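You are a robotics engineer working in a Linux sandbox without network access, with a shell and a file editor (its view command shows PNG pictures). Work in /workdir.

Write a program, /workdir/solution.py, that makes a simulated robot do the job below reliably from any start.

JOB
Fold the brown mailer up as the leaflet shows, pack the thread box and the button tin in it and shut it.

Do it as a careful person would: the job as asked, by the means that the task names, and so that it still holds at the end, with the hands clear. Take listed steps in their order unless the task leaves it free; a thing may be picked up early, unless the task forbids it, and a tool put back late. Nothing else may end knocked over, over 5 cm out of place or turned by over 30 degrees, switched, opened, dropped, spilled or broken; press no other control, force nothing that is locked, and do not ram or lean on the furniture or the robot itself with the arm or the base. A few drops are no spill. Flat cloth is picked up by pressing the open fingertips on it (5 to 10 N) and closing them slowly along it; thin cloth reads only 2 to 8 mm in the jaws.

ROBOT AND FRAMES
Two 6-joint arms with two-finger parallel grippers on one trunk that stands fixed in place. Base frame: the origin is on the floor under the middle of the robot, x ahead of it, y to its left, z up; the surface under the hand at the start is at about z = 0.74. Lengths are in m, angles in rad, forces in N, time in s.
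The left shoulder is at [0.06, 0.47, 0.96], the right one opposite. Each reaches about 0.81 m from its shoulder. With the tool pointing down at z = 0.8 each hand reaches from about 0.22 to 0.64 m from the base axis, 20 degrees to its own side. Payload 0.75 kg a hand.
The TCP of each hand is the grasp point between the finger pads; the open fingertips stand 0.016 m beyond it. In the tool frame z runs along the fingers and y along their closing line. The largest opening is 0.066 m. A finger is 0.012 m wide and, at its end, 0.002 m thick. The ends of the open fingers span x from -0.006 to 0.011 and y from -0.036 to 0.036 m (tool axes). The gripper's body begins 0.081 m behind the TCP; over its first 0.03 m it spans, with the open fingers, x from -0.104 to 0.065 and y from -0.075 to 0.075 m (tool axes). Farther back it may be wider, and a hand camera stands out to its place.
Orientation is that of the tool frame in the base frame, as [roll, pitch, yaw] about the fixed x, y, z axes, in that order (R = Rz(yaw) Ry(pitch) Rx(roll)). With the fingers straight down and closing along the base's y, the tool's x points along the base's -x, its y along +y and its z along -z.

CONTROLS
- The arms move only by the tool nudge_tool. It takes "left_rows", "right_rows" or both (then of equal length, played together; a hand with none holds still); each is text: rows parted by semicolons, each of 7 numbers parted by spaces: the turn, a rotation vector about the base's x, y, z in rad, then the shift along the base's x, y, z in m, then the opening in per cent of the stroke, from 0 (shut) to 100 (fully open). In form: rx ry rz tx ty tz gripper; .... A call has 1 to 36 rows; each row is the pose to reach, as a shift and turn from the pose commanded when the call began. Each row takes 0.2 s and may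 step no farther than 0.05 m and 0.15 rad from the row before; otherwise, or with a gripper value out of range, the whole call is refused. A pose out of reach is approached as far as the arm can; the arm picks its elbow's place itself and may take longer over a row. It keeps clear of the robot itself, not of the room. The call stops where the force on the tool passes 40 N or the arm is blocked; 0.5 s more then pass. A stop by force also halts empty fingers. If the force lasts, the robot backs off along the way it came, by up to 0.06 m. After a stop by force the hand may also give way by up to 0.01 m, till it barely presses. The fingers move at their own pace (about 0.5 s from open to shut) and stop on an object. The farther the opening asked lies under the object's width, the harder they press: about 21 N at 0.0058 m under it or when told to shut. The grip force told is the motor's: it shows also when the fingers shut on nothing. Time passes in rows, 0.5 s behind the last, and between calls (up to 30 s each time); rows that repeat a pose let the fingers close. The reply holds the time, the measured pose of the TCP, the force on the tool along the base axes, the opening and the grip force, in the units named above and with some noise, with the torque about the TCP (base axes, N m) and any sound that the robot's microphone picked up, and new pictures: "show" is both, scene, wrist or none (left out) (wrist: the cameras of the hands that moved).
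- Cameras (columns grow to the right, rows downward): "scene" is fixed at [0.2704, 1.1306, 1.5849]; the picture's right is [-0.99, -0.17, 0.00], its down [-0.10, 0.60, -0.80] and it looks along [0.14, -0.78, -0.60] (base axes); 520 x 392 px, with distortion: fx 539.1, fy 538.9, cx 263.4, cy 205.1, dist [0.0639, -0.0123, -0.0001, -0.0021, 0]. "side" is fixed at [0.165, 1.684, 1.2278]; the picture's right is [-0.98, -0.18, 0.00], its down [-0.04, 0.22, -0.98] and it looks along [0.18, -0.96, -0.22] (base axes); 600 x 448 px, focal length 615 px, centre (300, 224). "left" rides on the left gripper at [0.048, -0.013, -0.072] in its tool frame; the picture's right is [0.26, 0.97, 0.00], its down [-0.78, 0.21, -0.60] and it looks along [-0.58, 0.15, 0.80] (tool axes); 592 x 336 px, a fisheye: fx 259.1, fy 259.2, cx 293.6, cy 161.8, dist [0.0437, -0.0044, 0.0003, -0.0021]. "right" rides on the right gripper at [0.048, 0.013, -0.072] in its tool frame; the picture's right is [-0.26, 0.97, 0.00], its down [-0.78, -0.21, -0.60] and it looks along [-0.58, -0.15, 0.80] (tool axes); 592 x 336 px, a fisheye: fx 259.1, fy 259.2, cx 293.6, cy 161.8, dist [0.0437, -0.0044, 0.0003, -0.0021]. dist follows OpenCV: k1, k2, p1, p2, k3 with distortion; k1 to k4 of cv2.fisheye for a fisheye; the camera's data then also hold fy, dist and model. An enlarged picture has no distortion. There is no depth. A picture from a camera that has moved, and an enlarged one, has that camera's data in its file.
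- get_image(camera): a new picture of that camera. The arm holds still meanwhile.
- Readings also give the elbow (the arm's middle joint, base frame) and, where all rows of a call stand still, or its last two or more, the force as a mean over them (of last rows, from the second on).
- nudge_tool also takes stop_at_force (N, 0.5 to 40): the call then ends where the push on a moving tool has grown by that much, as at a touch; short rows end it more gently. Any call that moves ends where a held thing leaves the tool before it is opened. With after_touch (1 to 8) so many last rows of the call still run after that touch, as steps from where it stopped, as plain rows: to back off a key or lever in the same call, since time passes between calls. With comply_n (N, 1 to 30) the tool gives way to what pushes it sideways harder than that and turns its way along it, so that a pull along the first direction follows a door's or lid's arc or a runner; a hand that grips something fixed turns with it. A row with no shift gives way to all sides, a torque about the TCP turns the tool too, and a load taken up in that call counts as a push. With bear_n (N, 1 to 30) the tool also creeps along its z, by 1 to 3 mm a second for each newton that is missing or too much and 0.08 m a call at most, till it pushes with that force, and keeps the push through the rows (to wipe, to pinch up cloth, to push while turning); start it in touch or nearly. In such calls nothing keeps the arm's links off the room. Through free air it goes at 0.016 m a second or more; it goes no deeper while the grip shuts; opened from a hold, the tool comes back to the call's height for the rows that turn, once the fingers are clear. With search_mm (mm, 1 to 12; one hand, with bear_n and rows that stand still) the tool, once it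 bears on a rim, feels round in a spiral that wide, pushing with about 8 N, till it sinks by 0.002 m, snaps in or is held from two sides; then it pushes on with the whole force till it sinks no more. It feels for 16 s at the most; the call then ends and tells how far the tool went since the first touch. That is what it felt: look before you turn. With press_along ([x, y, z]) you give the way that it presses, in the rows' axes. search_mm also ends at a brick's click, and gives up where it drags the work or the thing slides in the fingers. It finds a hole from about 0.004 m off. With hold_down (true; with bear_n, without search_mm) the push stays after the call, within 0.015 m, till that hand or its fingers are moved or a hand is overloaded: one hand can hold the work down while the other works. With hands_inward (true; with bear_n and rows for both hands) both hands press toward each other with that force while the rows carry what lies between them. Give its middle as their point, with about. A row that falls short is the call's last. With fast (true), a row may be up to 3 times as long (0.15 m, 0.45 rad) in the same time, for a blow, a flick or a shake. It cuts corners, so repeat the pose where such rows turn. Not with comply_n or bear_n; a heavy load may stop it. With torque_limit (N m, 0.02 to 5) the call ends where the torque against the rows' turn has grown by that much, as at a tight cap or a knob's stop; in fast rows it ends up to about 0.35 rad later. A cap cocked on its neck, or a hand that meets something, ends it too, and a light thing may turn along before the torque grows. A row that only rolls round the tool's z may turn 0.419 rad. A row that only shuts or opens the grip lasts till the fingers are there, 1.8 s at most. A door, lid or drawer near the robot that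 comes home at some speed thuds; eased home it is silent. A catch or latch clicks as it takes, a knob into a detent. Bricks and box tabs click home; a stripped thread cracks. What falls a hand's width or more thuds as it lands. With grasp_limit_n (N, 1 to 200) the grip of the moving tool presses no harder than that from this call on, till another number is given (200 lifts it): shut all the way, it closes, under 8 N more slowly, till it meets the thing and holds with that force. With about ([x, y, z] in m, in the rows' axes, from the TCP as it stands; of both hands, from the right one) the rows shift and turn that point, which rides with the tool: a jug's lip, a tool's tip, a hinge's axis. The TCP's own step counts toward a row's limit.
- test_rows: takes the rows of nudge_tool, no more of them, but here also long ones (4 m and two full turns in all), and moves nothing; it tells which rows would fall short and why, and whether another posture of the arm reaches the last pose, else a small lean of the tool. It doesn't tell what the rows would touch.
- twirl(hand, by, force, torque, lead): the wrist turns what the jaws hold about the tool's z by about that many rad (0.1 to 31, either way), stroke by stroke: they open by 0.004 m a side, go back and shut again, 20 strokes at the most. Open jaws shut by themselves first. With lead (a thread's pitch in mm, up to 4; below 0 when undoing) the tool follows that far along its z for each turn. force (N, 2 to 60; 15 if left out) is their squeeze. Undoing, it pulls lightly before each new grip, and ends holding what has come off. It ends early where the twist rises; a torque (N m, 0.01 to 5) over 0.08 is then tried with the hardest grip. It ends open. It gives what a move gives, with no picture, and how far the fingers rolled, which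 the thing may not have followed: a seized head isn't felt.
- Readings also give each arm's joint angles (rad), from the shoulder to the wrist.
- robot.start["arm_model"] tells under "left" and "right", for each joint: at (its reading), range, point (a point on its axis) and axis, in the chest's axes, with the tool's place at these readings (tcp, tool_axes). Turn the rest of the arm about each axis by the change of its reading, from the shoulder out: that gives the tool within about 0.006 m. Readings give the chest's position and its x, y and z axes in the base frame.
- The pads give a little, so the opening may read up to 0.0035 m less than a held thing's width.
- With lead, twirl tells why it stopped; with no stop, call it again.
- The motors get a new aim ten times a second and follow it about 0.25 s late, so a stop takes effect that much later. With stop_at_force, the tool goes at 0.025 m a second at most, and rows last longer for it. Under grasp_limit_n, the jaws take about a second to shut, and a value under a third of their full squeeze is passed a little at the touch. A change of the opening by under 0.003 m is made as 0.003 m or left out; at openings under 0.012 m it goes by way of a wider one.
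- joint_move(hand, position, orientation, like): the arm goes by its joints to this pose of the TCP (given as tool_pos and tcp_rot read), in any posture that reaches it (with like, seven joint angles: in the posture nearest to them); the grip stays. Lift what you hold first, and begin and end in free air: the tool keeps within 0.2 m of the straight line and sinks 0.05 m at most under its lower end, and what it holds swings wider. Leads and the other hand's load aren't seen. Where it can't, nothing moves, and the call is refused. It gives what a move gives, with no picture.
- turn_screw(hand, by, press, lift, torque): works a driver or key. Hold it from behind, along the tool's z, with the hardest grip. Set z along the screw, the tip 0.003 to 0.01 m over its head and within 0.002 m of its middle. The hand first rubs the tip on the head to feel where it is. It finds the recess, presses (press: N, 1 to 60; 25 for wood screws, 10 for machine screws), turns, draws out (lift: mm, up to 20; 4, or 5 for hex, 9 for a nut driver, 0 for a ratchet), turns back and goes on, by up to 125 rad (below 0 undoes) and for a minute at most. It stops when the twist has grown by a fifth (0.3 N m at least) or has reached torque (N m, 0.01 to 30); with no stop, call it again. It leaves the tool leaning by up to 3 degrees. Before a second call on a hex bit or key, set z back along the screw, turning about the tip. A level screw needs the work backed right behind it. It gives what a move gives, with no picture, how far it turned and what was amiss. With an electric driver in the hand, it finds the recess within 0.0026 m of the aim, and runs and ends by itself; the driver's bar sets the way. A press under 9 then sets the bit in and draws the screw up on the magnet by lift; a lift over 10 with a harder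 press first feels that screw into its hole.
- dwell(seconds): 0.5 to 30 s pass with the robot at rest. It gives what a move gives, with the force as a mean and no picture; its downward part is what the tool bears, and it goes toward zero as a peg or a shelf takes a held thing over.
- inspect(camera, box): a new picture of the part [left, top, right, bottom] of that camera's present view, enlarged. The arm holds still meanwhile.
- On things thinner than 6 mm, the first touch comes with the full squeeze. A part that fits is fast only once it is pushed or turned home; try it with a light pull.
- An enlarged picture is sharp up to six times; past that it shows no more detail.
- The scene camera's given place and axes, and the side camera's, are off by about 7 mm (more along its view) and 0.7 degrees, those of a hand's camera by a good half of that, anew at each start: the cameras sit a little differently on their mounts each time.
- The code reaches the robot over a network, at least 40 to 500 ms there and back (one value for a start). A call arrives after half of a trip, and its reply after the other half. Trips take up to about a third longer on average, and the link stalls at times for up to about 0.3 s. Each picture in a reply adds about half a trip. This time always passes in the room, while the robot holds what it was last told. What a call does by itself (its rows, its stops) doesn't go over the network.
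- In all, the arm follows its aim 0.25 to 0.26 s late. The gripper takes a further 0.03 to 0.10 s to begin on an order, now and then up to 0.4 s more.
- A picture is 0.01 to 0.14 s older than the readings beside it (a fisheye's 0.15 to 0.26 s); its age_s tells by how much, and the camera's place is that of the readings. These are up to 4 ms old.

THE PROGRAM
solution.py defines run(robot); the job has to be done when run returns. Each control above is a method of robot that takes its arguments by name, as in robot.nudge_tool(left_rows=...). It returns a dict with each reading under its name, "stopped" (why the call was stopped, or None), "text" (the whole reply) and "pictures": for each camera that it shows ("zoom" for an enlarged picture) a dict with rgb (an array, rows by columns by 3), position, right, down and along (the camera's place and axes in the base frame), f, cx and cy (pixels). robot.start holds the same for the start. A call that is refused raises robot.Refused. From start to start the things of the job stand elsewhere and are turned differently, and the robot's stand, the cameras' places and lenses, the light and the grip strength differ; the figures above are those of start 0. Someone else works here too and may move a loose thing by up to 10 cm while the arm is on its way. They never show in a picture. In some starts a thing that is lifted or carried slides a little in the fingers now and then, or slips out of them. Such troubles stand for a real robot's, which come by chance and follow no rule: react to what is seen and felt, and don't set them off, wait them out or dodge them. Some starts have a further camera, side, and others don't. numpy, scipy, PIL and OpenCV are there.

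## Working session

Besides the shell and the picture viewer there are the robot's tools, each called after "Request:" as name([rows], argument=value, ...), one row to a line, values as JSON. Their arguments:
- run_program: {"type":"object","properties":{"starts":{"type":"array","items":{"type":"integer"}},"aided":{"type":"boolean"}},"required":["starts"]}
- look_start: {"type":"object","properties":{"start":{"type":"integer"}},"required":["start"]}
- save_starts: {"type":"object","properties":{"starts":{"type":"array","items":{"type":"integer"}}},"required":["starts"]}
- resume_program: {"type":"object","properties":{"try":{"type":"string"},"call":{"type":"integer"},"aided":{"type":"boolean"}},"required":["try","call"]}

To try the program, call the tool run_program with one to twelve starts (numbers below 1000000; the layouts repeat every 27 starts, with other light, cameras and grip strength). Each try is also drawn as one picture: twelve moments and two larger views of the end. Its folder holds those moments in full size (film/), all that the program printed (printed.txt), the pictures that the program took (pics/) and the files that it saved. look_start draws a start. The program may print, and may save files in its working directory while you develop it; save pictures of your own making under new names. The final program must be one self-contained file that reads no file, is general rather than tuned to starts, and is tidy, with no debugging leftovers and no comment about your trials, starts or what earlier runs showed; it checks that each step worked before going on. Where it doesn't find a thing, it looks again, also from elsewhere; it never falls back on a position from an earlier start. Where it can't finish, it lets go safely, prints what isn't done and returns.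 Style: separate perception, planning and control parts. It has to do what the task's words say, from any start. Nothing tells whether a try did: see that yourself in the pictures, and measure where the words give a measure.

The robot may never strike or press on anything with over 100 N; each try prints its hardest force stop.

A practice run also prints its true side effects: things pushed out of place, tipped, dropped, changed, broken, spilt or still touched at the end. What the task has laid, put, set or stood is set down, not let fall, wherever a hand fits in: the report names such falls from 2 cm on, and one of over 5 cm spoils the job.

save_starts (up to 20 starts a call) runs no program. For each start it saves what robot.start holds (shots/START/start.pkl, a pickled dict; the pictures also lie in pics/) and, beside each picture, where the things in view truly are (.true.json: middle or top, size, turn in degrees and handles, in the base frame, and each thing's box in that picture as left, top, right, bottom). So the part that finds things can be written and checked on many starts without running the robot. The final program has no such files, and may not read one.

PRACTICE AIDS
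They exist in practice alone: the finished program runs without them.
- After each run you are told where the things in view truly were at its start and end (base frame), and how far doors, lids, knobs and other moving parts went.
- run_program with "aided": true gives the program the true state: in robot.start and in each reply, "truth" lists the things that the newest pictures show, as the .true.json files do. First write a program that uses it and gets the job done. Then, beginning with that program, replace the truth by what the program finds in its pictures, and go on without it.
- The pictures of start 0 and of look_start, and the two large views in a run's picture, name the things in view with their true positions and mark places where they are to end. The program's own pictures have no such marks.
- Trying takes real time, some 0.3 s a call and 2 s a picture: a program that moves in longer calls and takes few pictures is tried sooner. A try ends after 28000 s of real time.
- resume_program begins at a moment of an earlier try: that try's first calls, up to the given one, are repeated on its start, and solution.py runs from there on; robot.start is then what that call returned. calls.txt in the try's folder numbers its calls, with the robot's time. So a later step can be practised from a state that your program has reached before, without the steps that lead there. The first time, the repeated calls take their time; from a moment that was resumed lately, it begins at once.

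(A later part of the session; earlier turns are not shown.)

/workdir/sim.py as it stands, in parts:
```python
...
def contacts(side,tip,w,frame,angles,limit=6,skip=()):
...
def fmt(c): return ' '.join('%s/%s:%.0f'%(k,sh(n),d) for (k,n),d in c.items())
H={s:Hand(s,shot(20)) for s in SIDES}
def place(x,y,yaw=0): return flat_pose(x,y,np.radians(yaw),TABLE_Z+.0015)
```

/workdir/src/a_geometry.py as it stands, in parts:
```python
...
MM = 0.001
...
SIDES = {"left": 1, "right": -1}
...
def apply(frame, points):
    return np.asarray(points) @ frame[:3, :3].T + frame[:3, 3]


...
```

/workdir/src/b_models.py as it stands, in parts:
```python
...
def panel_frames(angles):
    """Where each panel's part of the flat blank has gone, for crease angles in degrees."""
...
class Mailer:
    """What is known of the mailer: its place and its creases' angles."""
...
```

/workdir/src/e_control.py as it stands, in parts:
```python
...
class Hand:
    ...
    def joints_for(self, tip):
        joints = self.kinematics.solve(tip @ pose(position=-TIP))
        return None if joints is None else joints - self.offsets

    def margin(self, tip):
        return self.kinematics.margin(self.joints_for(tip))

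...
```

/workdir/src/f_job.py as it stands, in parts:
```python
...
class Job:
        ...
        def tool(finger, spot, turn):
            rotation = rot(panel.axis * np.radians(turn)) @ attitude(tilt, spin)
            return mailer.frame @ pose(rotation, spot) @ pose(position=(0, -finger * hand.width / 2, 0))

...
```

```bash
cd /workdir; cat src/f_job.py dev.py exp.py build.py
```

```text
# ---------------------------------------------------------------- the job

class Job:
    def __init__(self, robot):
        self.arms = Arms(robot)
        self.mailer = None

    def travel(self, hand, tip):
        self.arms.travel(hand, tip, self.mailer)

    def park(self, hand):
        self.travel(hand, rest_pose(hand))

    def survey(self):
        arms = self.arms
        pictures = [Picture(arms.robot.start["pictures"][name]) for name in ("scene", "left", "right")]
        frame, _ = search_blank(pictures, (0.35, 0.1), 0.25, np.radians(np.arange(-60, 61, 4)))
        for hand, picture in zip(arms.hands.values(), pictures[1:]):
            found = find_mount(picture, hand.mount)
            hand.seen_mount, hand.mount_weight = found
            hand.mount = hand.seen_mount
            arms.anchor(hand)
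        arms.play({hand: hand.swing([hand.joints_for(rest_pose(hand))]) for hand in arms.hands.values()})
        self.mailer = Mailer(frame)
        views = []
        for hand in arms.hands.values():
            for tip in survey_poses(hand, frame):
                self.travel(hand, tip)
                picture = arms.look(hand.side)
                yaw = rotvec(frame[:3, :3])[2]
                near, score = search_blank([picture], frame[:2, 3], 0.05, yaw + np.radians(np.arange(-9, 10, 3)))
                fit = fit_blank(picture, near)
                if fit is not None:
                    views.append((hand.side, hand.joints.copy(), 0, *fit))
            self.park(hand)
        (frame,), misses = calibrate(arms.hands, views, [frame])
        print(frame[:3, 3] * 1000, np.degrees(rotvec(frame[:3, :3])), misses)
        self.mailer = Mailer(frame)
        for name in arms.fixed:
            picture = arms.look(name)
            near, _ = search_blank([picture], frame[:2, 3], 0.04, rotvec(frame[:3, :3])[2] + np.radians([-2, 0, 2]))
            fit = fit_blank(picture, near)
            if fit is not None:
                arms.fixed[name] = inverse(picture.told) @ frame @ fit[0]

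    def locate_blank(self, hand, reach=0.05):
        frame, picture = self.mailer.frame, self.arms.look(hand.side)
        near, _ = search_blank([picture], frame[:2, 3], reach, rotvec(frame[:3, :3])[2] + np.radians(np.arange(-12, 13, 3)))
        seen = picture.frame @ inverse(fit_blank(picture, near)[0])
        self.mailer.frame = flat_pose(*seen[:2, 3], rotvec(seen[:3, :3])[2], frame[2, 3])

    def touch_down(self, hand, holds, force, places=()):
        """Bear on the flat card with the shut fingers, in the easiest of the holds (spot, lean, spin),
        which must also suit the mailer's other `places`."""
        def way(hold, mailer):
            over = mailer.tool((*hold[0], 12), *hold[1:])
            return [shifted(drawn_back(over, 0.04), 0.03 * UP), over, shifted(over, -9 * MM * UP)]

        mailers = [self.mailer, *map(Mailer, places)]
        high, over, down = way(easiest(holds, lambda hold: min(ease(hand, way(hold, m)) for m in mailers)), self.mailer)
        hand.grip = 0.0
        self.travel(hand, high)
        self.arms.move(hand, over)
        self.arms.settle(hand)
        self.arms.move(hand, down, speed=0.02)
        self.arms.press(hand, force)

    def lift_off(self, *hands):
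        for hand in hands:
            hand.push = np.zeros(3)
        ways = {hand: [shifted(hand.goal, 15 * MM * UP), shifted(drawn_back(hand.goal, 0.04), 0.039 * UP)] for hand in hands}
        self.arms.play({hand: hand.line(way[:1], 0.04) for hand, way in ways.items()})
        self.arms.play({hand: hand.line(way[1:]) for hand, way in ways.items()})

    def drag_blank(self, shift):
        """Slide the flat blank along the table under a fingertip."""
        arms, hand, mailer = self.arms, self.arms.left, self.mailer
        holds = [((35, v), lean, 0) for v in (0, 40) for lean in ((0, 0), (10, 0), (0, 15))]
        self.touch_down(hand, holds, 10, [shifted(mailer.frame, shift)])
        hand.push += 4.5 * unit(shift)
        arms.move(hand, shifted(hand.goal, shift), speed=0.05)
        mailer.frame = shifted(mailer.frame, shift)
        self.lift_off(hand)

    def raise_flap(self, hand, name, along, span, spin, tilt=(0, 0), angle=45):
        """Raise a flat flap by its edge: one finger closes on the edge, `span` mm from the crease,
        the other bears on the card behind the crease, and the hand turns about that one."""
        arms, mailer, panel = self.arms, self.mailer, PANELS[name]
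        near = int(np.sign(attitude(spin=spin)[:, 1] @ panel.outward))
        corner = 5 * MM * np.sin(np.radians(np.linalg.norm(tilt)))
        edge = panel.pivot + MM * (along * np.abs(panel.axis) + span * panel.outward) + UP * (corner - CARD / 2)

        def tool(finger, spot, turn):
            rotation = rot(panel.axis * np.radians(turn)) @ attitude(tilt, spin)
            return mailer.frame @ pose(rotation, spot) @ pose(position=(0, -finger * hand.width / 2, 0))

        def fingertip(finger):
            return apply(inverse(mailer.frame) @ hand.tip, [0, finger * hand.width / 2, 0])

        hand.grip = 100.0
        self.travel(hand, tool(near, edge + MM * (7 * panel.outward + 50 * UP), -4))
        arms.move(hand, tool(near, edge + MM * (7 * panel.outward + 8 * UP), -4), speed=0.06)
        arms.settle(hand)
        arms.move(hand, tool(near, edge + MM * (7 * panel.outward - 2 * UP), -4), speed=0.02)
        lean, inward = -2.4, -2.5 * mailer.frame[:3, :3] @ panel.outward
        spot = edge + (7 * MM - OPENING) * panel.outward
        spot[2] = fingertip(near)[2] + CARD
        for _ in range(4):
            hand.aim = hand.joints_for(tool(-near, spot, lean))
            arms.press(hand, 13, -near, inward)
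            spot[2] = fingertip(-near)[2]
            step = (spot - fingertip(near))[2]
            if 2.3 * MM < step < 3.3 * MM:
                break
            lean -= np.degrees((2.9 * MM - step) / OPENING)
        arms.set_grip(hand, (span - 6) * MM, grasp_limit_n=5)
        fing(self, hand, 'closed')
        for rock in (0.7, 0):
            arms.play({hand: [hand.joints_for(tool(-near, spot, lean + rock))] * 2})
        arms.move(hand, tool(-near, spot, lean + 8), speed=0.015)
        arms.move(hand, tool(-near, spot, angle), speed=0.025)
        fing(self, hand, 'up'); truth(self)
        held = hand.width > (span - 4.5) * MM
        hand.push = np.zeros(3)
        arms.move(hand, tool(-near, spot + MM * (4 * panel.outward + 15 * UP), angle), speed=0.06)
        hand.grip = 100.0
        arms.move(hand, tool(-near, spot + MM * (12 * panel.outward + 55 * UP), 0))
        return held

    def place_mailer(self, hand, target):
        """Take the front wall by its faces and slide the mailer to a place."""
        arms, mailer = self.arms, self.mailer
        wall = panel_frames(mailer.angles)["front"]

        def way(grasp, frame):
            v, lean, spin = grasp
            spot = apply(wall, np.array([-92, v, 0]) * MM) / MM
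            return [Mailer(frame).tool(spot + rise * UP, lean, spin) for rise in (45, 0)]

        side = SIDES[hand.side]
        grasps = [(35 * side, (0, lean * side), -90 * side) for lean in (0, 15, 30, 40)]
        grasp = easiest(grasps, lambda g: ease(hand, way(g, mailer.frame) + way(g, target)[::-1]))
        hand.grip = 40.0
        self.travel(hand, way(grasp, mailer.frame)[0])
        arms.settle(hand)
        arms.move(hand, way(grasp, mailer.frame)[1], speed=0.06)
        arms.set_grip(hand, 0, grasp_limit_n=10)
        fing(self, hand, 'pinch'); truth(self)
        held = shifted(way(grasp, target)[1], UP * (hand.tip - hand.goal)[2, 3])
        arms.move(hand, held, speed=0.05)
        arms.settle(hand)
        fing(self, hand, 'moved'); truth(self)
        mailer.frame = target
        arms.set_grip(hand, 0.026)
        arms.move(hand, way(grasp, target)[0])

# ---- development harness
import pickle, zlib, base64, json
np.set_printoptions(precision=1, suppress=True, linewidth=200)
class Spy:
    def __init__(s, robot, calls=0): s._r=robot; s.start=robot.start; s.Refused=robot.Refused; s.calls=calls; s.log=[]; s.truth={}; s.arms=None; s._t(robot.start)
    def _t(s,r):
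        for t in r.get('truth',[]): s.truth[t['name'].replace('brown mailer ','')]=dict(t,call=s.calls)
    def __getattr__(s,n):
        f=getattr(s._r,n)
        def g(**kw):
            r=f(**kw); s.calls+=1; s._t(r)
            e=dict(call=s.calls,fn=n,kw={k:v for k,v in kw.items() if not k.endswith('rows')},moved=[k[:-5] for k in kw if k.endswith('rows')],r={k:v for k,v in r.items() if k!='pictures'})
            if s.arms: e['hands']={k:dict(aim=h.aim.copy(),cmd=h.command.copy(),heading=h.heading.copy(),trim=h.trim.copy(),offsets=h.offsets.copy(),mount=h.mount.copy(),joints=h.joints.copy()) for k,h in s.arms.hands.items()}
            s.log.append(e)
            if 'text' in r:
                for l in r['text'].split('\n'):
                    if any(w in l for w in('sound','click','thud','heard')): print('  [%d] %s'%(s.calls,l))
            return r
        return g
def dumpobj(o):
    if isinstance(o,(Hand,Kinematics,Arms)) or type(o).__name__ in('Job','Mailer','Good'):
        return ('@',type(o).__name__,{k:dumpobj(v) for k,v in o.__dict__.items() if k not in('robot','reply','left','right')})
    if isinstance(o,dict): return {k:dumpobj(v) for k,v in o.items()}
    if isinstance(o,Picture): return None
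    return o
def loadobj(o):
    if isinstance(o,tuple) and len(o)==3 and isinstance(o[0],str) and o[0]=='@':
        x=object.__new__(globals()[o[1]]); x.__dict__.update({k:loadobj(v) for k,v in o[2].items()})
        if o[1]=='Hand':
            for k,v in dict(push=np.zeros(3),pushing_finger=0).items(): x.__dict__.setdefault(k,v)
        if o[1]=='Arms': x.left,x.right=x.hands['left'],x.hands['right']
        return x
    if isinstance(o,dict): return {k:loadobj(v) for k,v in o.items()}
    return o
def checkpoint(job,name):
    sp=job.arms.robot; pickle.dump((sp.calls,dumpobj(job)),open(f'ck_{name}.pkl','wb')); print('CK',name,sp.calls)
def begin(robot):
    if STATE:
        calls,o=pickle.loads(zlib.decompress(base64.b64decode(STATE))); job=loadobj(o); sp=Spy(robot,calls); job.arms.robot=sp; job.arms.reply=None
    else:
        sp=Spy(robot); job=Job(sp)
    sp.arms=job.arms; return job
def truth(job,cams=('scene',),names=None,tag=''):
    sp=job.arms.robot; c0=sp.calls
    for c in cams: sp.get_image(camera=c)
    out={k:t for k,t in sp.truth.items() if t['call']>c0}
    m=out.get('brown mailer')
    sh=lambda k:''.join(w[0] for w in k.split()).upper() if ' ' in k else k
    print('T[%d]'%sp.calls,tag,(m['centre'],m['yaw']+90,m['tilt']) if m else '',' '.join('%s=%.0f'%(sh(k),t['now']) for k,t in sorted(out.items()) if 'now' in t and (abs(t['now'])>.7 if names is None else k in names)))
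    return out
def rel(job,hand):
    M=inverse(job.mailer.frame); return '%s tip %s goal %s F %s w %.1f'%(hand.side[0],apply(M,hand.tip[:3,3])*1000,apply(M,hand.goal[:3,3])*1000,M[:3,:3]@hand.force,hand.width*1000)
def fing(job,hand,tag=''):
    Mi=inverse(job.mailer.frame); w=hand.width/2+.0003
    f=lambda T:' '.join('(%.0f %.0f %.0f)'%tuple(p) for p in apply(Mi@T,[[0,w,0],[0,-w,0]] if w>.002 else [[0,0,0]])*1000)
    print(' ',hand.side[0],tag,f(hand.tip),'miss (%.0f %.0f %.0f)'%tuple(Mi[:3,:3]@(hand.tip-hand.goal)[:3,3]*1000),'%.0fd'%np.degrees(np.linalg.norm(rotvec(hand.tip[:3,:3].T@hand.goal[:3,:3]))),'w%.1f'%(hand.width*1000),'F(%.0f %.0f %.0f)'%tuple(Mi[:3,:3]@hand.force),end=' ')
def snap(job,cams=('side','scene'),half=.17,at=(0,0,.05),names=None):
    sp=job.arms.robot; c0=sp.calls
    for c in cams:
        p=Picture(START[c]); P=apply(job.mailer.frame,at); px=p.project(P); r=p.focal[0]*half/np.linalg.norm(P-p.frame[:3,3])
        sp.inspect(camera=c,box=[int(px[0]-r),int(px[1]-r*.75),int(px[0]+r),int(px[1]+r*.75)])
    show(job,c0,names)
def show(job,c0,names=None,tag=''):
    sp=job.arms.robot
    out={k:t for k,t in sp.truth.items() if t['call']>c0}
    m=out.get('brown mailer')
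    sh=lambda k:''.join(w[0] for w in k.split()).upper() if ' ' in k else k
    print('T[%d]'%sp.calls,tag,'(%.0f %.0f %.0f y%.0f t%.0f)'%(*np.array(m['centre'])*1000,m['yaw']+90,m['tilt']) if m else '',' '.join('%s=%.0f'%(sh(k),t['now']) for k,t in sorted(out.items()) if 'now' in t and (abs(t['now'])>2 if names is None else sh(k) in names)))
    return out
def truth(job,cams=('side',),names=None,tag=''):
    sp=job.arms.robot; c0=sp.calls
    for c in cams: sp.get_image(camera=c)
    return show(job,c0,names,tag)
def true_frame(job):
    m=job.arms.robot.truth['brown mailer']; job.mailer.frame=flat_pose(*m['centre'][:2],np.radians(m['yaw']+90),job.mailer.frame[2,3])
START={}
def run(robot):
    job=begin(robot)
    START.update({c:dict(d,rgb=np.zeros((4,4,3))) for c,d in CAMS.items()})
    try: experiment(job)
    except Failure as e: print('FAILURE',e)
    finally: checkpoint(job,'end'); pickle.dump(job.arms.robot.log,open('log.pkl','wb'))
def arc(e,a,r,v,off=-1.5):
    a=np.radians(a); return (e*(51.5+r*np.cos(a)-off*np.sin(a)),v,r*np.sin(a)+off*np.cos(a))
def experiment(job):
    A=job.arms; L,R=A.left,A.right; M=job.mailer
    job.lift_off(R); job.touch_down(R,[((-15,-120),(0,-42),88)],13); truth(job); true_frame(job)
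    print(job.raise_flap(L,'left wing',172,50,0,(-15,0),42)); truth(job); M.angles['left wing']=20
    checkpoint(job,'wing')
    S=lambda p,sp=0,le=(0,55):M.tool(p,le,sp,33.3)
    job.travel(L,S((152,150,45))); A.move(L,S((152,138,2)),speed=.05); A.settle(L)
    A.move(L,S((150,112,0)),S((146,84,0)),speed=.04); fing(job,L,'in'); truth(job)
    W=lambda a,v,le,sp:S(arc(1,a,93,v,-2.5),sp,le)
    path=[(5,70,(0,55),0),(15,58,(0,55),-5),(30,55,(0,55),-20),(50,55,(0,55),-40),(70,55,(0,55),-60),(85,58,(8,52),-78)]
    for i,j in ((0,3),(3,6)):
        A.move(L,*[W(*p) for p in path[i:j]],speed=.05); fing(job,L,path[j-1][0]); snap(job,('side',))
    A.robot.dwell(seconds=3)
    A.move(L,*[W(*p) for p in [path[4],path[3],(28,55,(0,55),-25),(28,150,(0,55),-25)]],speed=.1); truth(job)
    A.set_grip(L,0)
    W=lambda a,r,v,le,sp:M.tool(arc(1,a,r,v,-4),le,sp)
    path=[(25,95,150,(20,55),-60),(25,95,50,(20,55),-60),(55,95,50,(20,55),-60),(75,95,50,(25,50),-70),(92,93,50,(28,40),-80),(105,90,50,(25,25),-90),(122,87,50,(15,18),-90),(135,84,50,(8,15),-90),(152,82,50,(0,10),-90)]
    A.move(L,*[W(*p) for p in path],speed=.09); fing(job,L,'end'); snap(job,('side',))
    A.robot.dwell(seconds=8)
    A.move(L,*[W(*p) for p in [(135,84,50,(8,15),-90),(105,85,50,(25,25),-90),(80,85,50,(35,35),-90),(65,85,50,(35,40),-90),(65,85,150,(25,35),-90)]],speed=.12); snap(job)
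    M.angles['back']=81
    checkpoint(job,'back')
import sys,glob,zlib,base64,pickle
# build.py final | build.py exp.py [checkpoint.pkl]
src=''.join(open(f).read() for f in sorted(glob.glob('src/*.py')))
if sys.argv[1]!='final':
    st=''
    if len(sys.argv)>2:
        b=open(sys.argv[2],'rb').read(); st=base64.b64encode(zlib.compress(b)).decode(); print('resume at call',pickle.loads(b)[0])
    import json; cams={c:json.load(open('start0/pics/000_%s.json'%c)) for c in('scene','side')}
    if len(sys.argv)>2:
        n=sys.argv[2].split('_start')[1].split('/')[0]
        cams.update({c:json.load(open(f)) for c in cams for f in glob.glob('shots/%s/pics/000_%s.json'%(n,c))})
    src+='\nCAMS=%r\nSTATE=%r\n'%(cams,st)+open('dev.py').read()+open(sys.argv[1]).read()
compile(src,'solution.py','exec')
open('solution.py','w').write(src.rstrip()+'\n')
```

```bash
cd /workdir; cat src/c_perception.py; cat sim.py load.py sheet.py lg.py; ls runs | tail -5; ls runs/041_start20 runs/041_start20/pics
```

```text
# ---------------------------------------------------------------- perception

class Picture:
    """A camera picture with its lens; `frame` is the best known pose of the camera."""

    def __init__(self, data, frame=None):
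        self.rgb = cv2.GaussianBlur(np.asarray(data["rgb"], np.float32), (0, 0), 0.6)
        self.told = pose(np.array([data["right"], data["down"], data["along"]], float).T, data["position"])
        self.told[:3, :3] = Rotation.from_matrix(self.told[:3, :3]).as_matrix()
        self.frame = self.told if frame is None else frame
        self.focal = np.array([data["f"], data.get("fy", data["f"])])
        self.centre = np.array([data["cx"], data["cy"]])
        self.model, self.dist = data.get("model"), data.get("dist")
        self.bright = self.rgb.max(2)
        self.warmth = self.rgb[..., 0] - self.rgb[..., 2]

    def lens(self, points):
        """Pixels of points given in the camera's axes."""
        d = self.dist
        if self.model == "fisheye":
            radius = np.maximum(np.linalg.norm(points[..., :2], axis=-1), 1e-9)
            angle = np.minimum(np.arctan2(radius, points[..., 2]), 1.5)
            a2 = angle ** 2
            xy = points[..., :2] * (angle * (1 + a2 * (d[0] + a2 * (d[1] + a2 * (d[2] + a2 * d[3])))) / radius)[..., None]
        else:
            xy = np.clip(points[..., :2] / np.maximum(points[..., 2:], 1e-3), -1.5, 1.5)
            if d is not None:
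                x, y, r2 = xy[..., 0], xy[..., 1], (xy ** 2).sum(-1)
                k = 1 + r2 * (d[0] + r2 * (d[1] + r2 * d[4]))
                xy = np.stack([x * k + 2 * d[2] * x * y + d[3] * (r2 + 2 * x * x),
                               y * k + d[2] * (r2 + 2 * y * y) + 2 * d[3] * x * y], -1)
        return xy * self.focal + self.centre

    def project(self, points):
        return self.lens(apply(inverse(self.frame), points))

    def shows(self, pixels, border=3):
        height, width = self.bright.shape
        within = (pixels > border).all(-1) & (pixels < np.array([width, height]) - 1 - border).all(-1)
        if self.model == "fisheye":
            within &= np.linalg.norm(pixels - self.centre, axis=-1) < 0.485 * width
        return within


def sample(image, pixels):
    return map_coordinates(image, [pixels[..., 1], pixels[..., 0]], order=1, mode="nearest")


def image_normals(picture, view, points, tangents):
    """Pixels of points on an edge, seen through `view`, and the edge's normals there."""
    pixels = picture.lens(apply(view, points))
    along = unit(picture.lens(apply(view, points + 0.5 * MM * tangents)) - pixels)
    return pixels, np.stack([-along[:, 1], along[:, 0]], 1)


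def peak_of(scores, steps):
    """Place and height of each row's highest score."""
    rows, k = np.arange(len(scores)), scores.argmax(1).clip(1, scores.shape[1] - 2)
    before, top, after = scores[rows, k - 1], scores[rows, k], scores[rows, k + 1]
    part = np.clip(0.5 * (before - after) / np.minimum(before - 2 * top + after, -1e-6), -1, 1)
    return steps[k] + part * (steps[1] - steps[0]), top * (before > 0) * (after > 0)


MOUNT_SPREAD = np.array([0.005] * 3 + [0.004] * 3)


def find_mount(picture, mount):
    """The hand camera's place on the tool, from the open fingers in its picture.
    Returns the place and a square root of its information, or None."""
    points, tangents = finger_border()
    view = inverse(mount)
    pixels, normals = image_normals(picture, view, points, tangents)
    dark = np.minimum(picture.bright, 140)
    shifts = np.stack(np.meshgrid(*[np.arange(-36.0, 37)] * 2), -1).reshape(-1, 1, 2)
    target = pixels.copy()
    for finger in np.split(np.arange(len(points)), 2):
        at, out = pixels[finger] + shifts, 3 * normals[finger]
        target[finger] += shifts[(sample(dark, at + out) - sample(dark, at - out)).sum(1).argmax()]

    def seen(x):
        return picture.lens(apply(inverse(mount @ twist(x)), points))

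    fit = least_squares(lambda x: np.r_[(seen(x) - target).ravel() / 4, x / MOUNT_SPREAD],
                        np.zeros(6), x_scale=MOUNT_SPREAD)
    for reach in (6, 3, 2):
        pixels, normals = image_normals(picture, inverse(mount @ twist(fit.x)), points, tangents)
        steps = np.arange(-reach, reach + 0.1, 0.25)
        line = pixels[:, None] + steps[:, None] * normals[:, None]
        offset, height = peak_of(sample(picture.bright, line + normals[:, None])
                                 - sample(picture.bright, line - normals[:, None]), steps)
        good, target = height > 25, pixels + offset[:, None] * normals
        fit = least_squares(lambda x: np.r_[((seen(x) - target) * normals).sum(1)[good] / 1.2, x / MOUNT_SPREAD],
                            fit.x, x_scale=MOUNT_SPREAD, loss="soft_l1")
    if good.sum() < 55 or np.median(np.abs(fit.fun[:-6])) > 0.6:
        return None
    return mount @ twist(fit.x), np.linalg.cholesky(fit.jac.T @ fit.jac).T


BORDER, BORDER_NORMALS = blank_border()


def card_evidence(picture, points):
    """Near 1 where the picture shows card, near -1 where it shows the table, else 0."""
    pixels = picture.project(points)
    rgb = np.stack([sample(picture.rgb[..., k], pixels) for k in range(3)], -1)
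    bright = rgb.max(-1) + 1
    evidence = np.clip(((rgb[..., 0] - rgb[..., 2]) / bright - 0.08) / 0.15, -1, 1)
    return evidence * (bright > 70) * picture.shows(pixels)


def search_blank(pictures, centre, reach, yaws):
    """Best place of the flat blank on the table near `centre`, and its score up to 1."""
    cell, half = 3 * MM, 0.29
    steps = np.arange(-reach - half, reach + half, cell)
    grid = np.stack([*np.meshgrid(centre[0] + steps, centre[1] + steps, indexing="ij"),
                     np.full((len(steps),) * 2, TABLE_Z + CARD)], -1)
    evidence = np.mean([card_evidence(p, grid) for p in pictures], axis=0).astype(np.float32)
    size, best = int(2 * half / cell), (-1.0, None)
    for yaw in yaws:
        pattern = np.zeros((size, size), np.float32)
        for depth in (-14, -7, 7, 14):
            spots = (BORDER - depth * MM * BORDER_NORMALS) @ rot(UP * yaw).T
            np.add.at(pattern, tuple(np.round((spots[:, :2] + half) / cell).astype(int).T), np.sign(depth))
        scores = cv2.matchTemplate(evidence, pattern, cv2.TM_CCORR) / (4 * len(BORDER))
        i, j = np.unravel_index(scores.argmax(), scores.shape)
        if scores[i, j] > best[0]:
            best = scores[i, j], flat_pose(*grid[i, j, :2] + half, yaw, TABLE_Z + CARD / 2)
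    return best[1], best[0]


def fit_blank(picture, mailer):
    """The camera's pose in the mailer's frame, from the flat blank's border.
    Returns the pose and its covariance (as a twist in the camera's axes), or None."""
    camera = inverse(mailer) @ picture.frame
    tangents = np.cross(BORDER_NORMALS, UP)
    for reach in (14, 9, 5, 3, 2):
        pixels, normals = image_normals(picture, inverse(camera), BORDER, tangents)
        outward = picture.lens(apply(inverse(camera), BORDER + MM * BORDER_NORMALS)) - pixels
        normals *= np.sign((outward * normals).sum(1))[:, None]
        steps = np.arange(-reach, reach + 0.1, 0.5)
        line, n = pixels[:, None] + steps[:, None] * normals[:, None], normals[:, None]
        card_to_table = ((sample(picture.warmth, line - 3 * n) > 25) & (sample(picture.warmth, line + 3 * n) < 12)
                         & (sample(picture.bright, line + 3 * n) > 70))
        offset, height = peak_of((sample(picture.warmth, line - n) - sample(picture.warmth, line + n)) * card_to_table, steps)
        good = (height > 15) & picture.shows(pixels)
        if good.sum() < 50:
            return None
        target = pixels + offset[:, None] * normals

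        def misses(x):
            seen = picture.lens(apply(inverse(camera @ twist(x)), BORDER[good]))
            return ((seen - target[good]) * normals[good]).sum(1)

        fit = least_squares(misses, np.zeros(6), loss="cauchy", f_scale=max(0.5, reach / 6), x_scale=[0.1] * 3 + [0.02] * 3)
        camera = camera @ twist(fit.x)
    if np.median(np.abs(fit.fun)) > 0.6:
        return None
    return camera, np.linalg.inv(fit.jac.T @ fit.jac + 1e-3 * np.eye(6))


def calibrate(hands, views, mailers):
    """Fit the arms' joint offsets, the cameras' mounts and the places of the blank to the
    views, each a tuple (side, joints, index of the blank's place, camera pose, covariance).
    Updates the hands and returns the places and each view's miss."""
    slack = np.diag(np.square([0.003] * 3 + [0.0008] * 3))
    weights = [np.linalg.cholesky(np.linalg.inv(view[4] + slack)).T for view in views]
    sides = list(hands)

    def unpack(x):
        arms = {side: x[12 * i:12 * i + 12] for i, side in enumerate(sides)}
        places = [shifted(m @ twist([0, 0, p[2], p[0], p[1], 0]), UP * (TABLE_Z + CARD / 2 + x[24] - m[2, 3]))
                  for m, p in zip(mailers, x[25:].reshape(-1, 3))]
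        return arms, places

    def misses(x):
        arms, places = unpack(x)
        out = []
        for (side, joints, place, camera, _), weight in zip(views, weights):
            hand, arm = hands[side], arms[side]
            model = hand.kinematics.forward(joints + arm[:6]) @ hand.seen_mount @ twist(arm[6:])
            miss = inverse(places[place] @ camera) @ model
            out.append(weight @ np.r_[rotvec(miss[:3, :3]), miss[:3, 3]])
        for side, arm in arms.items():
            out += [arm[:6] / [0.012, 0.012, 0.012, 0.04, 0.04, 0.04], hands[side].mount_weight @ arm[6:]]
        return np.concatenate(out + [x[24:25] / 0.003, x[25:] / 0.2])

    fit = least_squares(misses, np.zeros(25 + 3 * len(mailers)), loss="soft_l1", f_scale=2.0, x_scale=0.01)
    arms, places = unpack(fit.x)
    for side, arm in arms.items():
        hands[side].offsets, hands[side].mount = arm[:6], hands[side].seen_mount @ twist(arm[6:])
    return places, np.linalg.norm(fit.fun[:6 * len(views)].reshape(-1, 6), axis=1)


from load import *
from scipy.spatial import cKDTree, ConvexHull
def surf(V,step=3.):
    V=np.array(V,float); H=ConvexHull(V); out=[]
    for s in H.simplices:
        a,b,c=V[s]; n=int(max(np.linalg.norm(b-a),np.linalg.norm(c-a),np.linalg.norm(c-b))/step)+1
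        out+=[a+(b-a)*i/n+(c-a)*j/n for i in range(n+1) for j in range(n+1-i)]
    P=np.array(out); _,k=np.unique(np.round(P/step*1.3),axis=0,return_index=True); return np.vstack([V,P[k]])
def slab(*levels): return [(x-2.5,y,-h) for h,xs,ys in levels for x in xs for y in ys]
FING=surf(slab((0,(-2.4,7.5),(.3,2.5)),(62,(-26,20),(6,27)),(86,(-20,16),(6,27))),2.)
BODY={'rail':surf(slab((86,(-27,27),(-76,76)),(116,(-27,27),(-76,76))),5),'motor':surf(slab((116,(-35,30),(-25,25)),(225,(-35,30),(-28,28))),7),
      'd405':surf(slab((113,(-110,-62),(-22,22)),(158,(-100,-30),(-22,22))),6)}
CAM={s:surf(slab((80,(40,66),(-13*k-12,-13*k+12)),(105,(27,62),(-13*k-12,-13*k+12))),5) for s,k in SIDES.items()}
def parts(side,tip,w):
    P={'f+':FING+[0,w/2,0],'f-':(FING+[0,w/2,0])*[1,-1,1],'cam':CAM[side],**BODY}
    return {k:apply(tip,v*MM) for k,v in P.items()}
def arm_points(hand,q):
    _,pts,_=hand.kinematics.chain(q); return np.linspace(pts[2],pts[4],12)
def panel_dist(name,frame,P):
    q=apply(inverse(frame),P); o=PANELS[name].outline[:,:2]; a=o; d=np.roll(o,-1,0)-o
    t=np.clip(((q[:,None,:2]-a)*d).sum(-1)/(d*d).sum(-1),0,1); e=np.linalg.norm(q[:,None,:2]-a-t[...,None]*d,axis=-1).min(1)
    e=np.where(inside_outline(PANELS[name].outline,q),0,e); z=np.abs(q[:,2])-.0015
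    return np.where(e>0,np.hypot(e,np.maximum(z,0)),z)
def platform_dist(P):
    return np.hypot(np.maximum(P[:,0]-.17,0),np.maximum(P[:,2]-.833,0)+np.maximum(.785-P[:,2],0)).min()
def contacts(side,tip,w,frame,angles,limit=6,skip=()):
    out={}; F=panel_frames(angles)
    for k,P in parts(side,tip,w).items():
        z=(P[:,2].min()-TABLE_Z)*1000
        if z<limit and k[0]!='f': out[k,'table']=z
        d=platform_dist(P)*1000
        if d<12: out[k,'PLAT']=d
        c=P.mean(0); r=np.linalg.norm(P-c,axis=1).max()
        for n in PANELS:
            if n in skip: continue
            f=frame@F[n]
            if panel_dist(n,f,c[None])[0]>r+limit*MM: continue
            d=panel_dist(n,f,P).min()*1000
            if d<limit: out[k,n]=d
    return out
def hand_gap(a,b):
    A=np.vstack(list(parts(*a).values())); B=np.vstack(list(parts(*b).values()))
    return cKDTree(A).query(B[::2])[0].min()*1000
def sh(n): return ''.join(w[0] for w in n.split()).upper() if ' ' in n else n
def fmt(c): return ' '.join('%s/%s:%.0f'%(k,sh(n),d) for (k,n),d in c.items())
H={s:Hand(s,shot(20)) for s in SIDES}
def place(x,y,yaw=0): return flat_pose(x,y,np.radians(yaw),TABLE_Z+.0015)
import glob,pickle
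exec(''.join(open(f).read() for f in sorted(glob.glob('/workdir/src/*.py'))))
STATE=''
exec(open('/workdir/dev.py').read())
from tools import load as loadpic, sheet
def shot(s): return pickle.load(open(f'/workdir/shots/{s}/start.pkl','rb'))
def shot_truth(s):
    th={}
    for f in glob.glob(f'/workdir/shots/{s}/pics/*.true.json'):
        for t in json.load(open(f))['things']: th[t['name']]=t
    return th
import sys,glob,os
from tools import sheet
# sheet.py run [cols] [width] [from] [to] [pattern]
a=sys.argv+[None]*6; d=sorted(glob.glob('runs/%03d_*'%int(a[1])))[0]
f=sorted(glob.glob(d+'/pics/*%s.png'%(a[6] or 'zoom*')))[int(a[4] or 0):int(a[5] or 99)]
print([os.path.basename(x)[:-4] for x in f]); sheet(f,'v/a.png',int(a[2] or 4),int(a[3] or 400))
from load import *
import sys
# lg.py run side from to
d=glob.glob('runs/%03d_*'%int(sys.argv[1]))[0]; side=sys.argv[2]
log=pickle.load(open(d+'/log.pkl','rb')); c,o=pickle.load(open(d+'/ck_end.pkl','rb')); job=loadobj(o); L=job.arms.hands[side]; Mi=inverse(job.mailer.frame)
for e in log:
    if int(sys.argv[3])<=e['call']<=int(sys.argv[4]) and side+'_joint angles' in e['r']:
        L.read(e['r']); L.aim=e['hands'][side]['aim']; w=L.width/2
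        print(e['call'],apply(Mi@L.tip,[[0,w,0],[0,-w,0]]).ravel()*1000,'goal',apply(Mi@L.goal,[[0,w,0],[0,-w,0]]).ravel()*1000,'%.1f'%(w*2000),L.force)
037_start20
038_start20
039_start20
040_start20
041_start20
runs/041_start20:
calls.txt
ck_back.pkl
ck_end.pkl
ck_wing.pkl
film
film.png
log.pkl
pics
printed.txt
solution.py

runs/041_start20/pics:
159_side.json
159_side.png
171_side.json
171_side.png
174_side.json
174_side.png
179_side.json
179_side.png
181_zoom.json
181_zoom.png
183_zoom.json
183_zoom.png
187_side.json
187_side.png
191_zoom.json
191_zoom.png
194_zoom.json
194_zoom.png
195_zoom.json
195_zoom.png
```

```bash
cd /workdir; cat runs/041_start20/printed.txt; python sheet.py 41 2 700 2 6; cat tools.py
```

```text
T[123]  (354 155 742 y0 t0) FW=82
  l closed (168 131 -2) (167 69 1) miss (-5 -1 -1) 1d w61.1 F(6 2 18)   l up (166 110 33) (167 67 2) miss (-5 1 -2) 8d w52.0 F(-10 18 32) T[133]  (354 153 742 y0 t0) FW=82 LLW=44
True
T[136]  (354 153 742 y0 t0) FW=82 LLW=19
CK wing 136
  l in (149 86 -1) (149 48 53) miss (3 2 -1) 1d w65.5 F(-2 1 3) T[140]  (353 153 743 y0 t1) FW=82 LLW=23
  l 30 (137 67 36) (116 30 87) miss (5 11 -8) 2d w66.0 F(11 0 -11) T[142]  (354 153 746 y0 t3) BW=21 FW=82 LLW=26 lid=4 ROW=3
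  l 85 (62 62 91) (-2 57 110) miss (-0 4 -1) 0d w65.8 F(9 -3 -7) T[144]  (353 153 745 y1 t2) BW=84 LLW=20 lid=4 ROW=2
T[147]  (353 153 742 y1 t0) BW=42 FW=82 LLW=20
  l end (-12 51 50) miss (7 1 8) 1d w0.0 F(5 -1 7) T[150]  (353 153 741 y1 t0) BW=140 FW=82 LBE=-6 LLW=20 lid=13 RBE=-6
T[154]  (352 153 742 y1 t0) BW=83 FW=82 LLW=20
CK back 154
CK end 154
['191_zoom', '194_zoom', '195_zoom']
import json,glob,pickle,numpy as np,cv2
from PIL import Image
def load(path):
    c=json.load(open(path[:-4]+'.json')); c['rgb']=np.array(Image.open(path).convert('RGB')); return c
def project(c,P):
    P=np.asarray(P,float); R=np.array([c['right'],c['down'],c['along']]); q=(P-np.array(c['position']))@R.T
    fx=c['f']; fy=c.get('fy',fx); m=c.get('model'); d=c.get('dist')
    if m=='fisheye':
        r=np.hypot(q[...,0],q[...,1]); th=np.arctan2(r,q[...,2]); t2=th*th
        s=th*(1+t2*(d[0]+t2*(d[1]+t2*(d[2]+t2*d[3]))))/np.maximum(r,1e-9); x=q[...,0]*s; y=q[...,1]*s
    else:
        x=q[...,0]/q[...,2]; y=q[...,1]/q[...,2]
        if m=='radial':
            r2=x*x+y*y; k=1+r2*(d[0]+r2*(d[1]+r2*d[4])); x,y=x*k+2*d[2]*x*y+d[3]*(r2+2*x*x),y*k+d[2]*(r2+2*y*y)+2*d[3]*x*y
    return np.stack([fx*x+c['cx'],fy*y+c['cy']],-1)
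def rectify(c,o,yaw,z,ur,vr,res):
    u=np.arange(ur[1],ur[0],-res); v=np.arange(vr[1],vr[0],-res); U,V=np.meshgrid(u,v,indexing='ij')
    P=np.stack([o[0]+U*np.cos(yaw)-V*np.sin(yaw),o[1]+U*np.sin(yaw)+V*np.cos(yaw),np.full_like(U,z)],-1)
    p=project(c,P).astype(np.float32); return cv2.remap(c['rgb'],p[...,0],p[...,1],cv2.INTER_CUBIC)
def sheet(files,out,cols,w=None):
    ims=[Image.open(f) if isinstance(f,str) else Image.fromarray(f) for f in files]
    if w: ims=[i.resize((w,int(i.height*w/i.width)),Image.LANCZOS) for i in ims]
    W=max(i.width for i in ims); H=max(i.height for i in ims); rows=(len(ims)+cols-1)//cols
    S=Image.new('RGB',(W*cols,H*rows))
    for k,i in enumerate(ims): S.paste(i,(W*(k%cols),H*(k//cols)))
    S.save(out)
```

View /workdir/v/a.png

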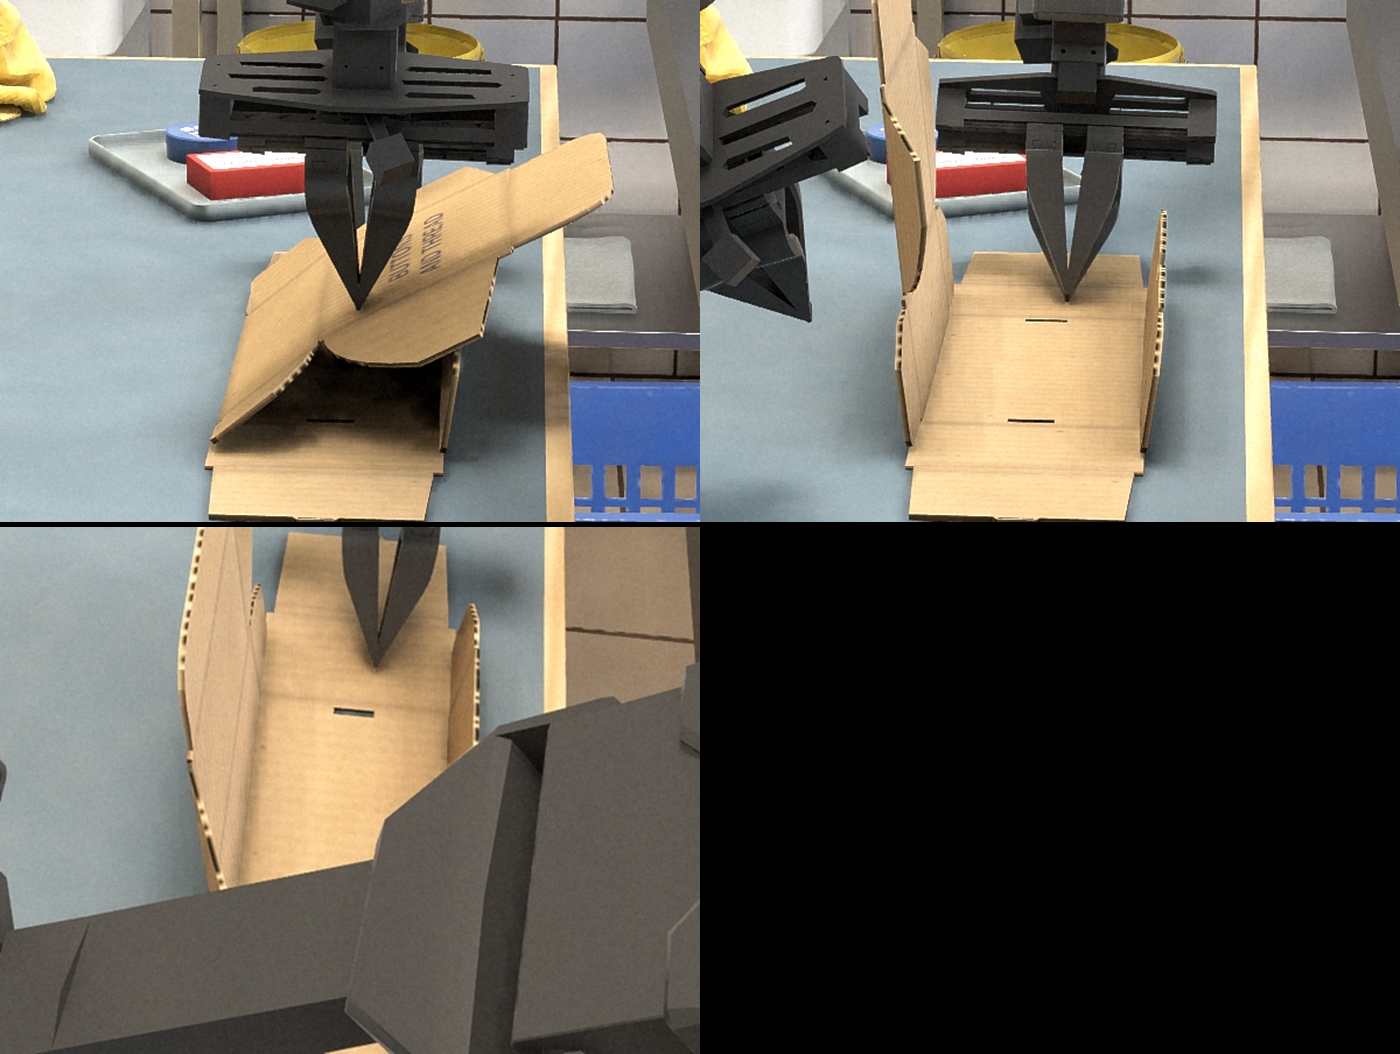

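```bash
cd /workdir; cat > e1.py <<'E'
from sim import *
def ear_pt(name,angles,a,r,z,off):
    # point beside the ear's outer face
    e=1 if 'back' in name else -1; s=1 if 'left' in name else -1
    F=panel_frames({**angles,name:a})[name]
    return apply(F,np.array([e*(51.5+z),s*(84.8+r),-off])*MM)/MM
ang={'front':82,'back':83,'left wing':20}
for side,s in SIDES.items():
  for yc in (.13,.2):
    M=Mailer(place(.355,yc)); h=H[side]; name=side+' back ear'
    print(side,yc)
    for a,r,z,off,le,sp in [(0,38,16,14,(0,48),-90),(0,38,16,5,(0,48),-90),(30,38,16,5,(-5,48),-80),(60,36,16,4,(-15,45),-70),(90,34,16,4,(-22,42),-60),(120,34,16,4,(-28,38),-55),(145,34,16,4,(-32,35),-50),(165,34,16,4,(-32,35),-50)]:
      for d in (0,180):
        T=M.tool(ear_pt(name,ang,a,r,z,off),(le[0],s*le[1]),s*(sp+d)); q=h.joints_for(T)
        print(' ',a,d,'%.2f'%h.margin(T),None if q is None else np.degrees(q).round(0),fmt(contacts(side,T,0,M.frame,{**ang,name:a},6)))
E
python e1.py
```

```text
left 0.13
  0 0 0.57 [   9.   36.  116.   74.   50. -142.] f-/LBE:-1
  0 180 0.58 [  9.  37. 116.  74.  50.  37.] f+/LBE:-0
  0 0 0.55 [   9.   35.  118.   75.   49. -144.] f+/LBE:3 f-/LBE:-1
  0 180 0.60 [  9.  36. 118.  75.  50.  35.] f+/LBE:-1 f-/LBE:3
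  30 0 0.52 [  11.   32.  126.   86.   46. -145.] f+/LBE:2 f-/LBE:-1
  30 180 0.65 [ 10.  33. 126.  86.  46.  33.] f+/LBE:-1 f-/LBE:2
  60 0 0.33 [  17.   28.  135.  109.   39. -156.] f+/LBE:0 f-/LBE:-1
  60 180 0.62 [ 17.  29. 135. 110.  40.  22.] f+/LBE:-1 f-/LBE:0
  90 0 0.22 [  25.   27.  138.  131.   37. -162.] f+/LBE:-0 f-/LBE:-1
  90 180 0.57 [ 24.  28. 139. 132.  37.  16.] f+/LBE:-1 f-/LBE:-0
  120 0 0.05 [  32.   27.  138.  151.   34. -172.] f+/LBE:-1 f-/LBE:-1 cam/LFE:2 rail/LFE:5
  120 180 0.40 [ 32.  28. 139. 152.  35.   7.] f+/LBE:-1 f-/LBE:-1 rail/LFE:4
  145 0 -0.04 [  37.   28.  136.  165.   32. -177.] f+/LBE:-1 f-/LBE:-0 cam/LFE:-1 rail/front:1 rail/LFE:1
  145 180 0.17 [ 37.  28. 137. 165.  33.   2.] f+/LBE:-0 f-/LBE:-1 rail/front:1 rail/LFE:-1
  165 0 -0.02 [  37.   29.  134.  164.   31. -176.] f+/LBE:-1 f-/LBE:0 cam/LFE:1 rail/front:-1 rail/LFE:6 rail/LW:-1
  165 180 0.19 [ 36.  29. 134. 164.  32.   3.] f+/LBE:0 f-/LBE:-1 rail/front:-1 rail/LFE:1 rail/LW:3 d405/LFE:5
left 0.2
  0 0 0.52 [  -2.   36.  117.   66.   54. -145.] f-/LBE:-1
  0 180 0.59 [ -2.  36. 116.  66.  55.  34.] f+/LBE:-0
  0 0 0.49 [  -2.   35.  119.   67.   54. -147.] f+/LBE:3 f-/LBE:-1
  0 180 0.60 [ -3.  35. 119.  67.  54.  33.] f+/LBE:-1 f-/LBE:3
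  30 0 0.48 [  -2.   32.  127.   75.   50. -148.] f+/LBE:2 f-/LBE:-1
  30 180 0.66 [ -2.  32. 127.  76.  50.  31.] f+/LBE:-1 f-/LBE:2
  60 0 0.30 [   3.   27.  137.   97.   44. -158.] f+/LBE:0 f-/LBE:-1
  60 180 0.69 [  2.  28. 137.  97.  44.  21.] f+/LBE:-1 f-/LBE:0
  90 0 0.20 [  10.   26.  142.  117.   41. -164.] f+/LBE:-0 f-/LBE:-1
  90 180 0.62 [  9.  27. 143. 118.  42.  15.] f+/LBE:-1 f-/LBE:-0
  120 0 0.05 [  18.   25.  144.  137.   39. -172.] f+/LBE:-1 f-/LBE:-1 cam/LFE:2 rail/LFE:5
  120 180 0.58 [ 17.  26. 145. 138.  40.   7.] f+/LBE:-1 f-/LBE:-1 rail/LFE:4
  145 0 -0.01 [  23.   26.  144.  151.   38. -176.] f+/LBE:-1 f-/LBE:-0 cam/LFE:-1 rail/front:1 rail/LFE:1
  145 180 0.42 [ 23.  27. 144. 151.  39.   4.] f+/LBE:-0 f-/LBE:-1 rail/front:1 rail/LFE:-1
  165 0 0.01 [  24.   27.  141.  150.   37. -174.] f+/LBE:-1 f-/LBE:0 cam/LFE:1 rail/front:-1 rail/LFE:6 rail/LW:-1
  165 180 0.43 [ 23.  28. 142. 150.  38.   5.] f+/LBE:0 f-/LBE:-1 rail/front:-1 rail/LFE:1 rail/LW:3 d405/LFE:5
right 0.13
  0 0 0.36 [  41.   49.   85.   76.   35. -110.] f+/RBE:-1
  0 180 0.36 [41. 49. 85. 77. 35. 68.] f-/RBE:-0
  0 0 0.38 [  42.   48.   87.   77.   34. -112.] f+/RBE:-1 f-/RBE:3
  0 180 0.38 [42. 48. 87. 79. 35. 67.] f+/RBE:3 f-/RBE:-1
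  30 0 0.41 [  45.   45.   94.   90.   28. -114.] f+/RBE:-1 f-/RBE:2
  30 180 0.41 [45. 45. 95. 91. 28. 64.] f+/RBE:2 f-/RBE:-1
  60 0 0.19 [  52.   42.   98.  113.   16. -126.] f+/RBE:-1 f-/RBE:0
  60 180 0.20 [ 52.  43.  99. 116.  16.  51.] f+/RBE:0 f-/RBE:-1
  90 0 0.06 [  57.   43.   96.  149.    8. -151.] f+/RBE:-1 f-/RBE:-0
  90 180 0.07 [ 57.  43.  97. 153.   9.  25.] f+/RBE:-0 f-/RBE:-1
  120 0 0.03 [  61.   45.   92. -125.    6.  128.] f+/RBE:-1 f-/RBE:-1 cam/RFE:3 rail/RFE:5
  120 180 0.05 [  61.   45.   92. -131.    7.  -45.] f+/RBE:-1 f-/RBE:-1 rail/RFE:4
  145 0 0.11 [ 63.  48.  86. -92.  11. 100.] f+/RBE:-0 f-/RBE:-1 cam/RFE:-1 rail/front:1 rail/RFE:1
  145 180 0.12 [ 63.  48.  87. -98.  11. -74.] f+/RBE:-1 f-/RBE:-0 rail/front:1 rail/RFE:-1
  165 0 0.10 [ 62.  49.  83. -84.  11.  91.] f+/RBE:0 f-/RBE:-1 cam/RFE:1 rail/front:-1 rail/RFE:6 rail/RW:3
  165 180 0.11 [ 62.  49.  84. -90.  11. -83.] f+/RBE:-1 f-/RBE:0 rail/front:-1 rail/RFE:2 d405/RFE:5
right 0.2
  0 0 0.23 [ 47.  57.  68.  64.  34. -92.] f+/RBE:-1
  0 180 0.23 [47. 57. 68. 66. 34. 86.] f-/RBE:-0
  0 0 0.25 [ 48.  56.  70.  66.  33. -94.] f+/RBE:-1 f-/RBE:3
  0 180 0.25 [47. 56. 71. 67. 33. 85.] f+/RBE:3 f-/RBE:-1
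  30 0 0.31 [ 51.  52.  78.  75.  25. -93.] f+/RBE:-1 f-/RBE:2
  30 180 0.31 [51. 52. 79. 77. 25. 85.] f+/RBE:2 f-/RBE:-1
  60 0 0.11 [ 57.  50.  81.  78.  11. -86.] f+/RBE:-1 f-/RBE:0
  60 180 0.11 [57. 50. 82. 83. 11. 88.] f+/RBE:0 f-/RBE:-1
  90 0 -0.02 [ 61.  51.  78.  14.   3. -12.] f+/RBE:-1 f-/RBE:-0
  90 180 -0.04 [ 61.  51.  79.  20.   2. 162.] f+/RBE:-0 f-/RBE:-1
  120 0 0.11 [ 65.  55.  71. -47.  11.  52.] f+/RBE:-1 f-/RBE:-1 cam/RFE:3 rail/RFE:5
  120 180 0.10 [  65.   54.   72.  -51.   10. -123.] f+/RBE:-1 f-/RBE:-1 rail/RFE:4
  145 0 0.21 [ 66.  58.  64. -49.  18.  58.] f+/RBE:-0 f-/RBE:-1 cam/RFE:-1 rail/front:1 rail/RFE:1
  145 180 0.21 [  66.   58.   65.  -52.   17. -119.] f+/RBE:-1 f-/RBE:-0 rail/front:1 rail/RFE:-1
  165 0 0.17 [ 65.  60.  59. -43.  19.  51.] f+/RBE:0 f-/RBE:-1 cam/RFE:1 rail/front:-1 rail/RFE:6 rail/RW:3
  165 180 0.17 [  65.   60.   61.  -46.   18. -126.] f+/RBE:-1 f-/RBE:0 rail/front:-1 rail/RFE:2 d405/RFE:5
```

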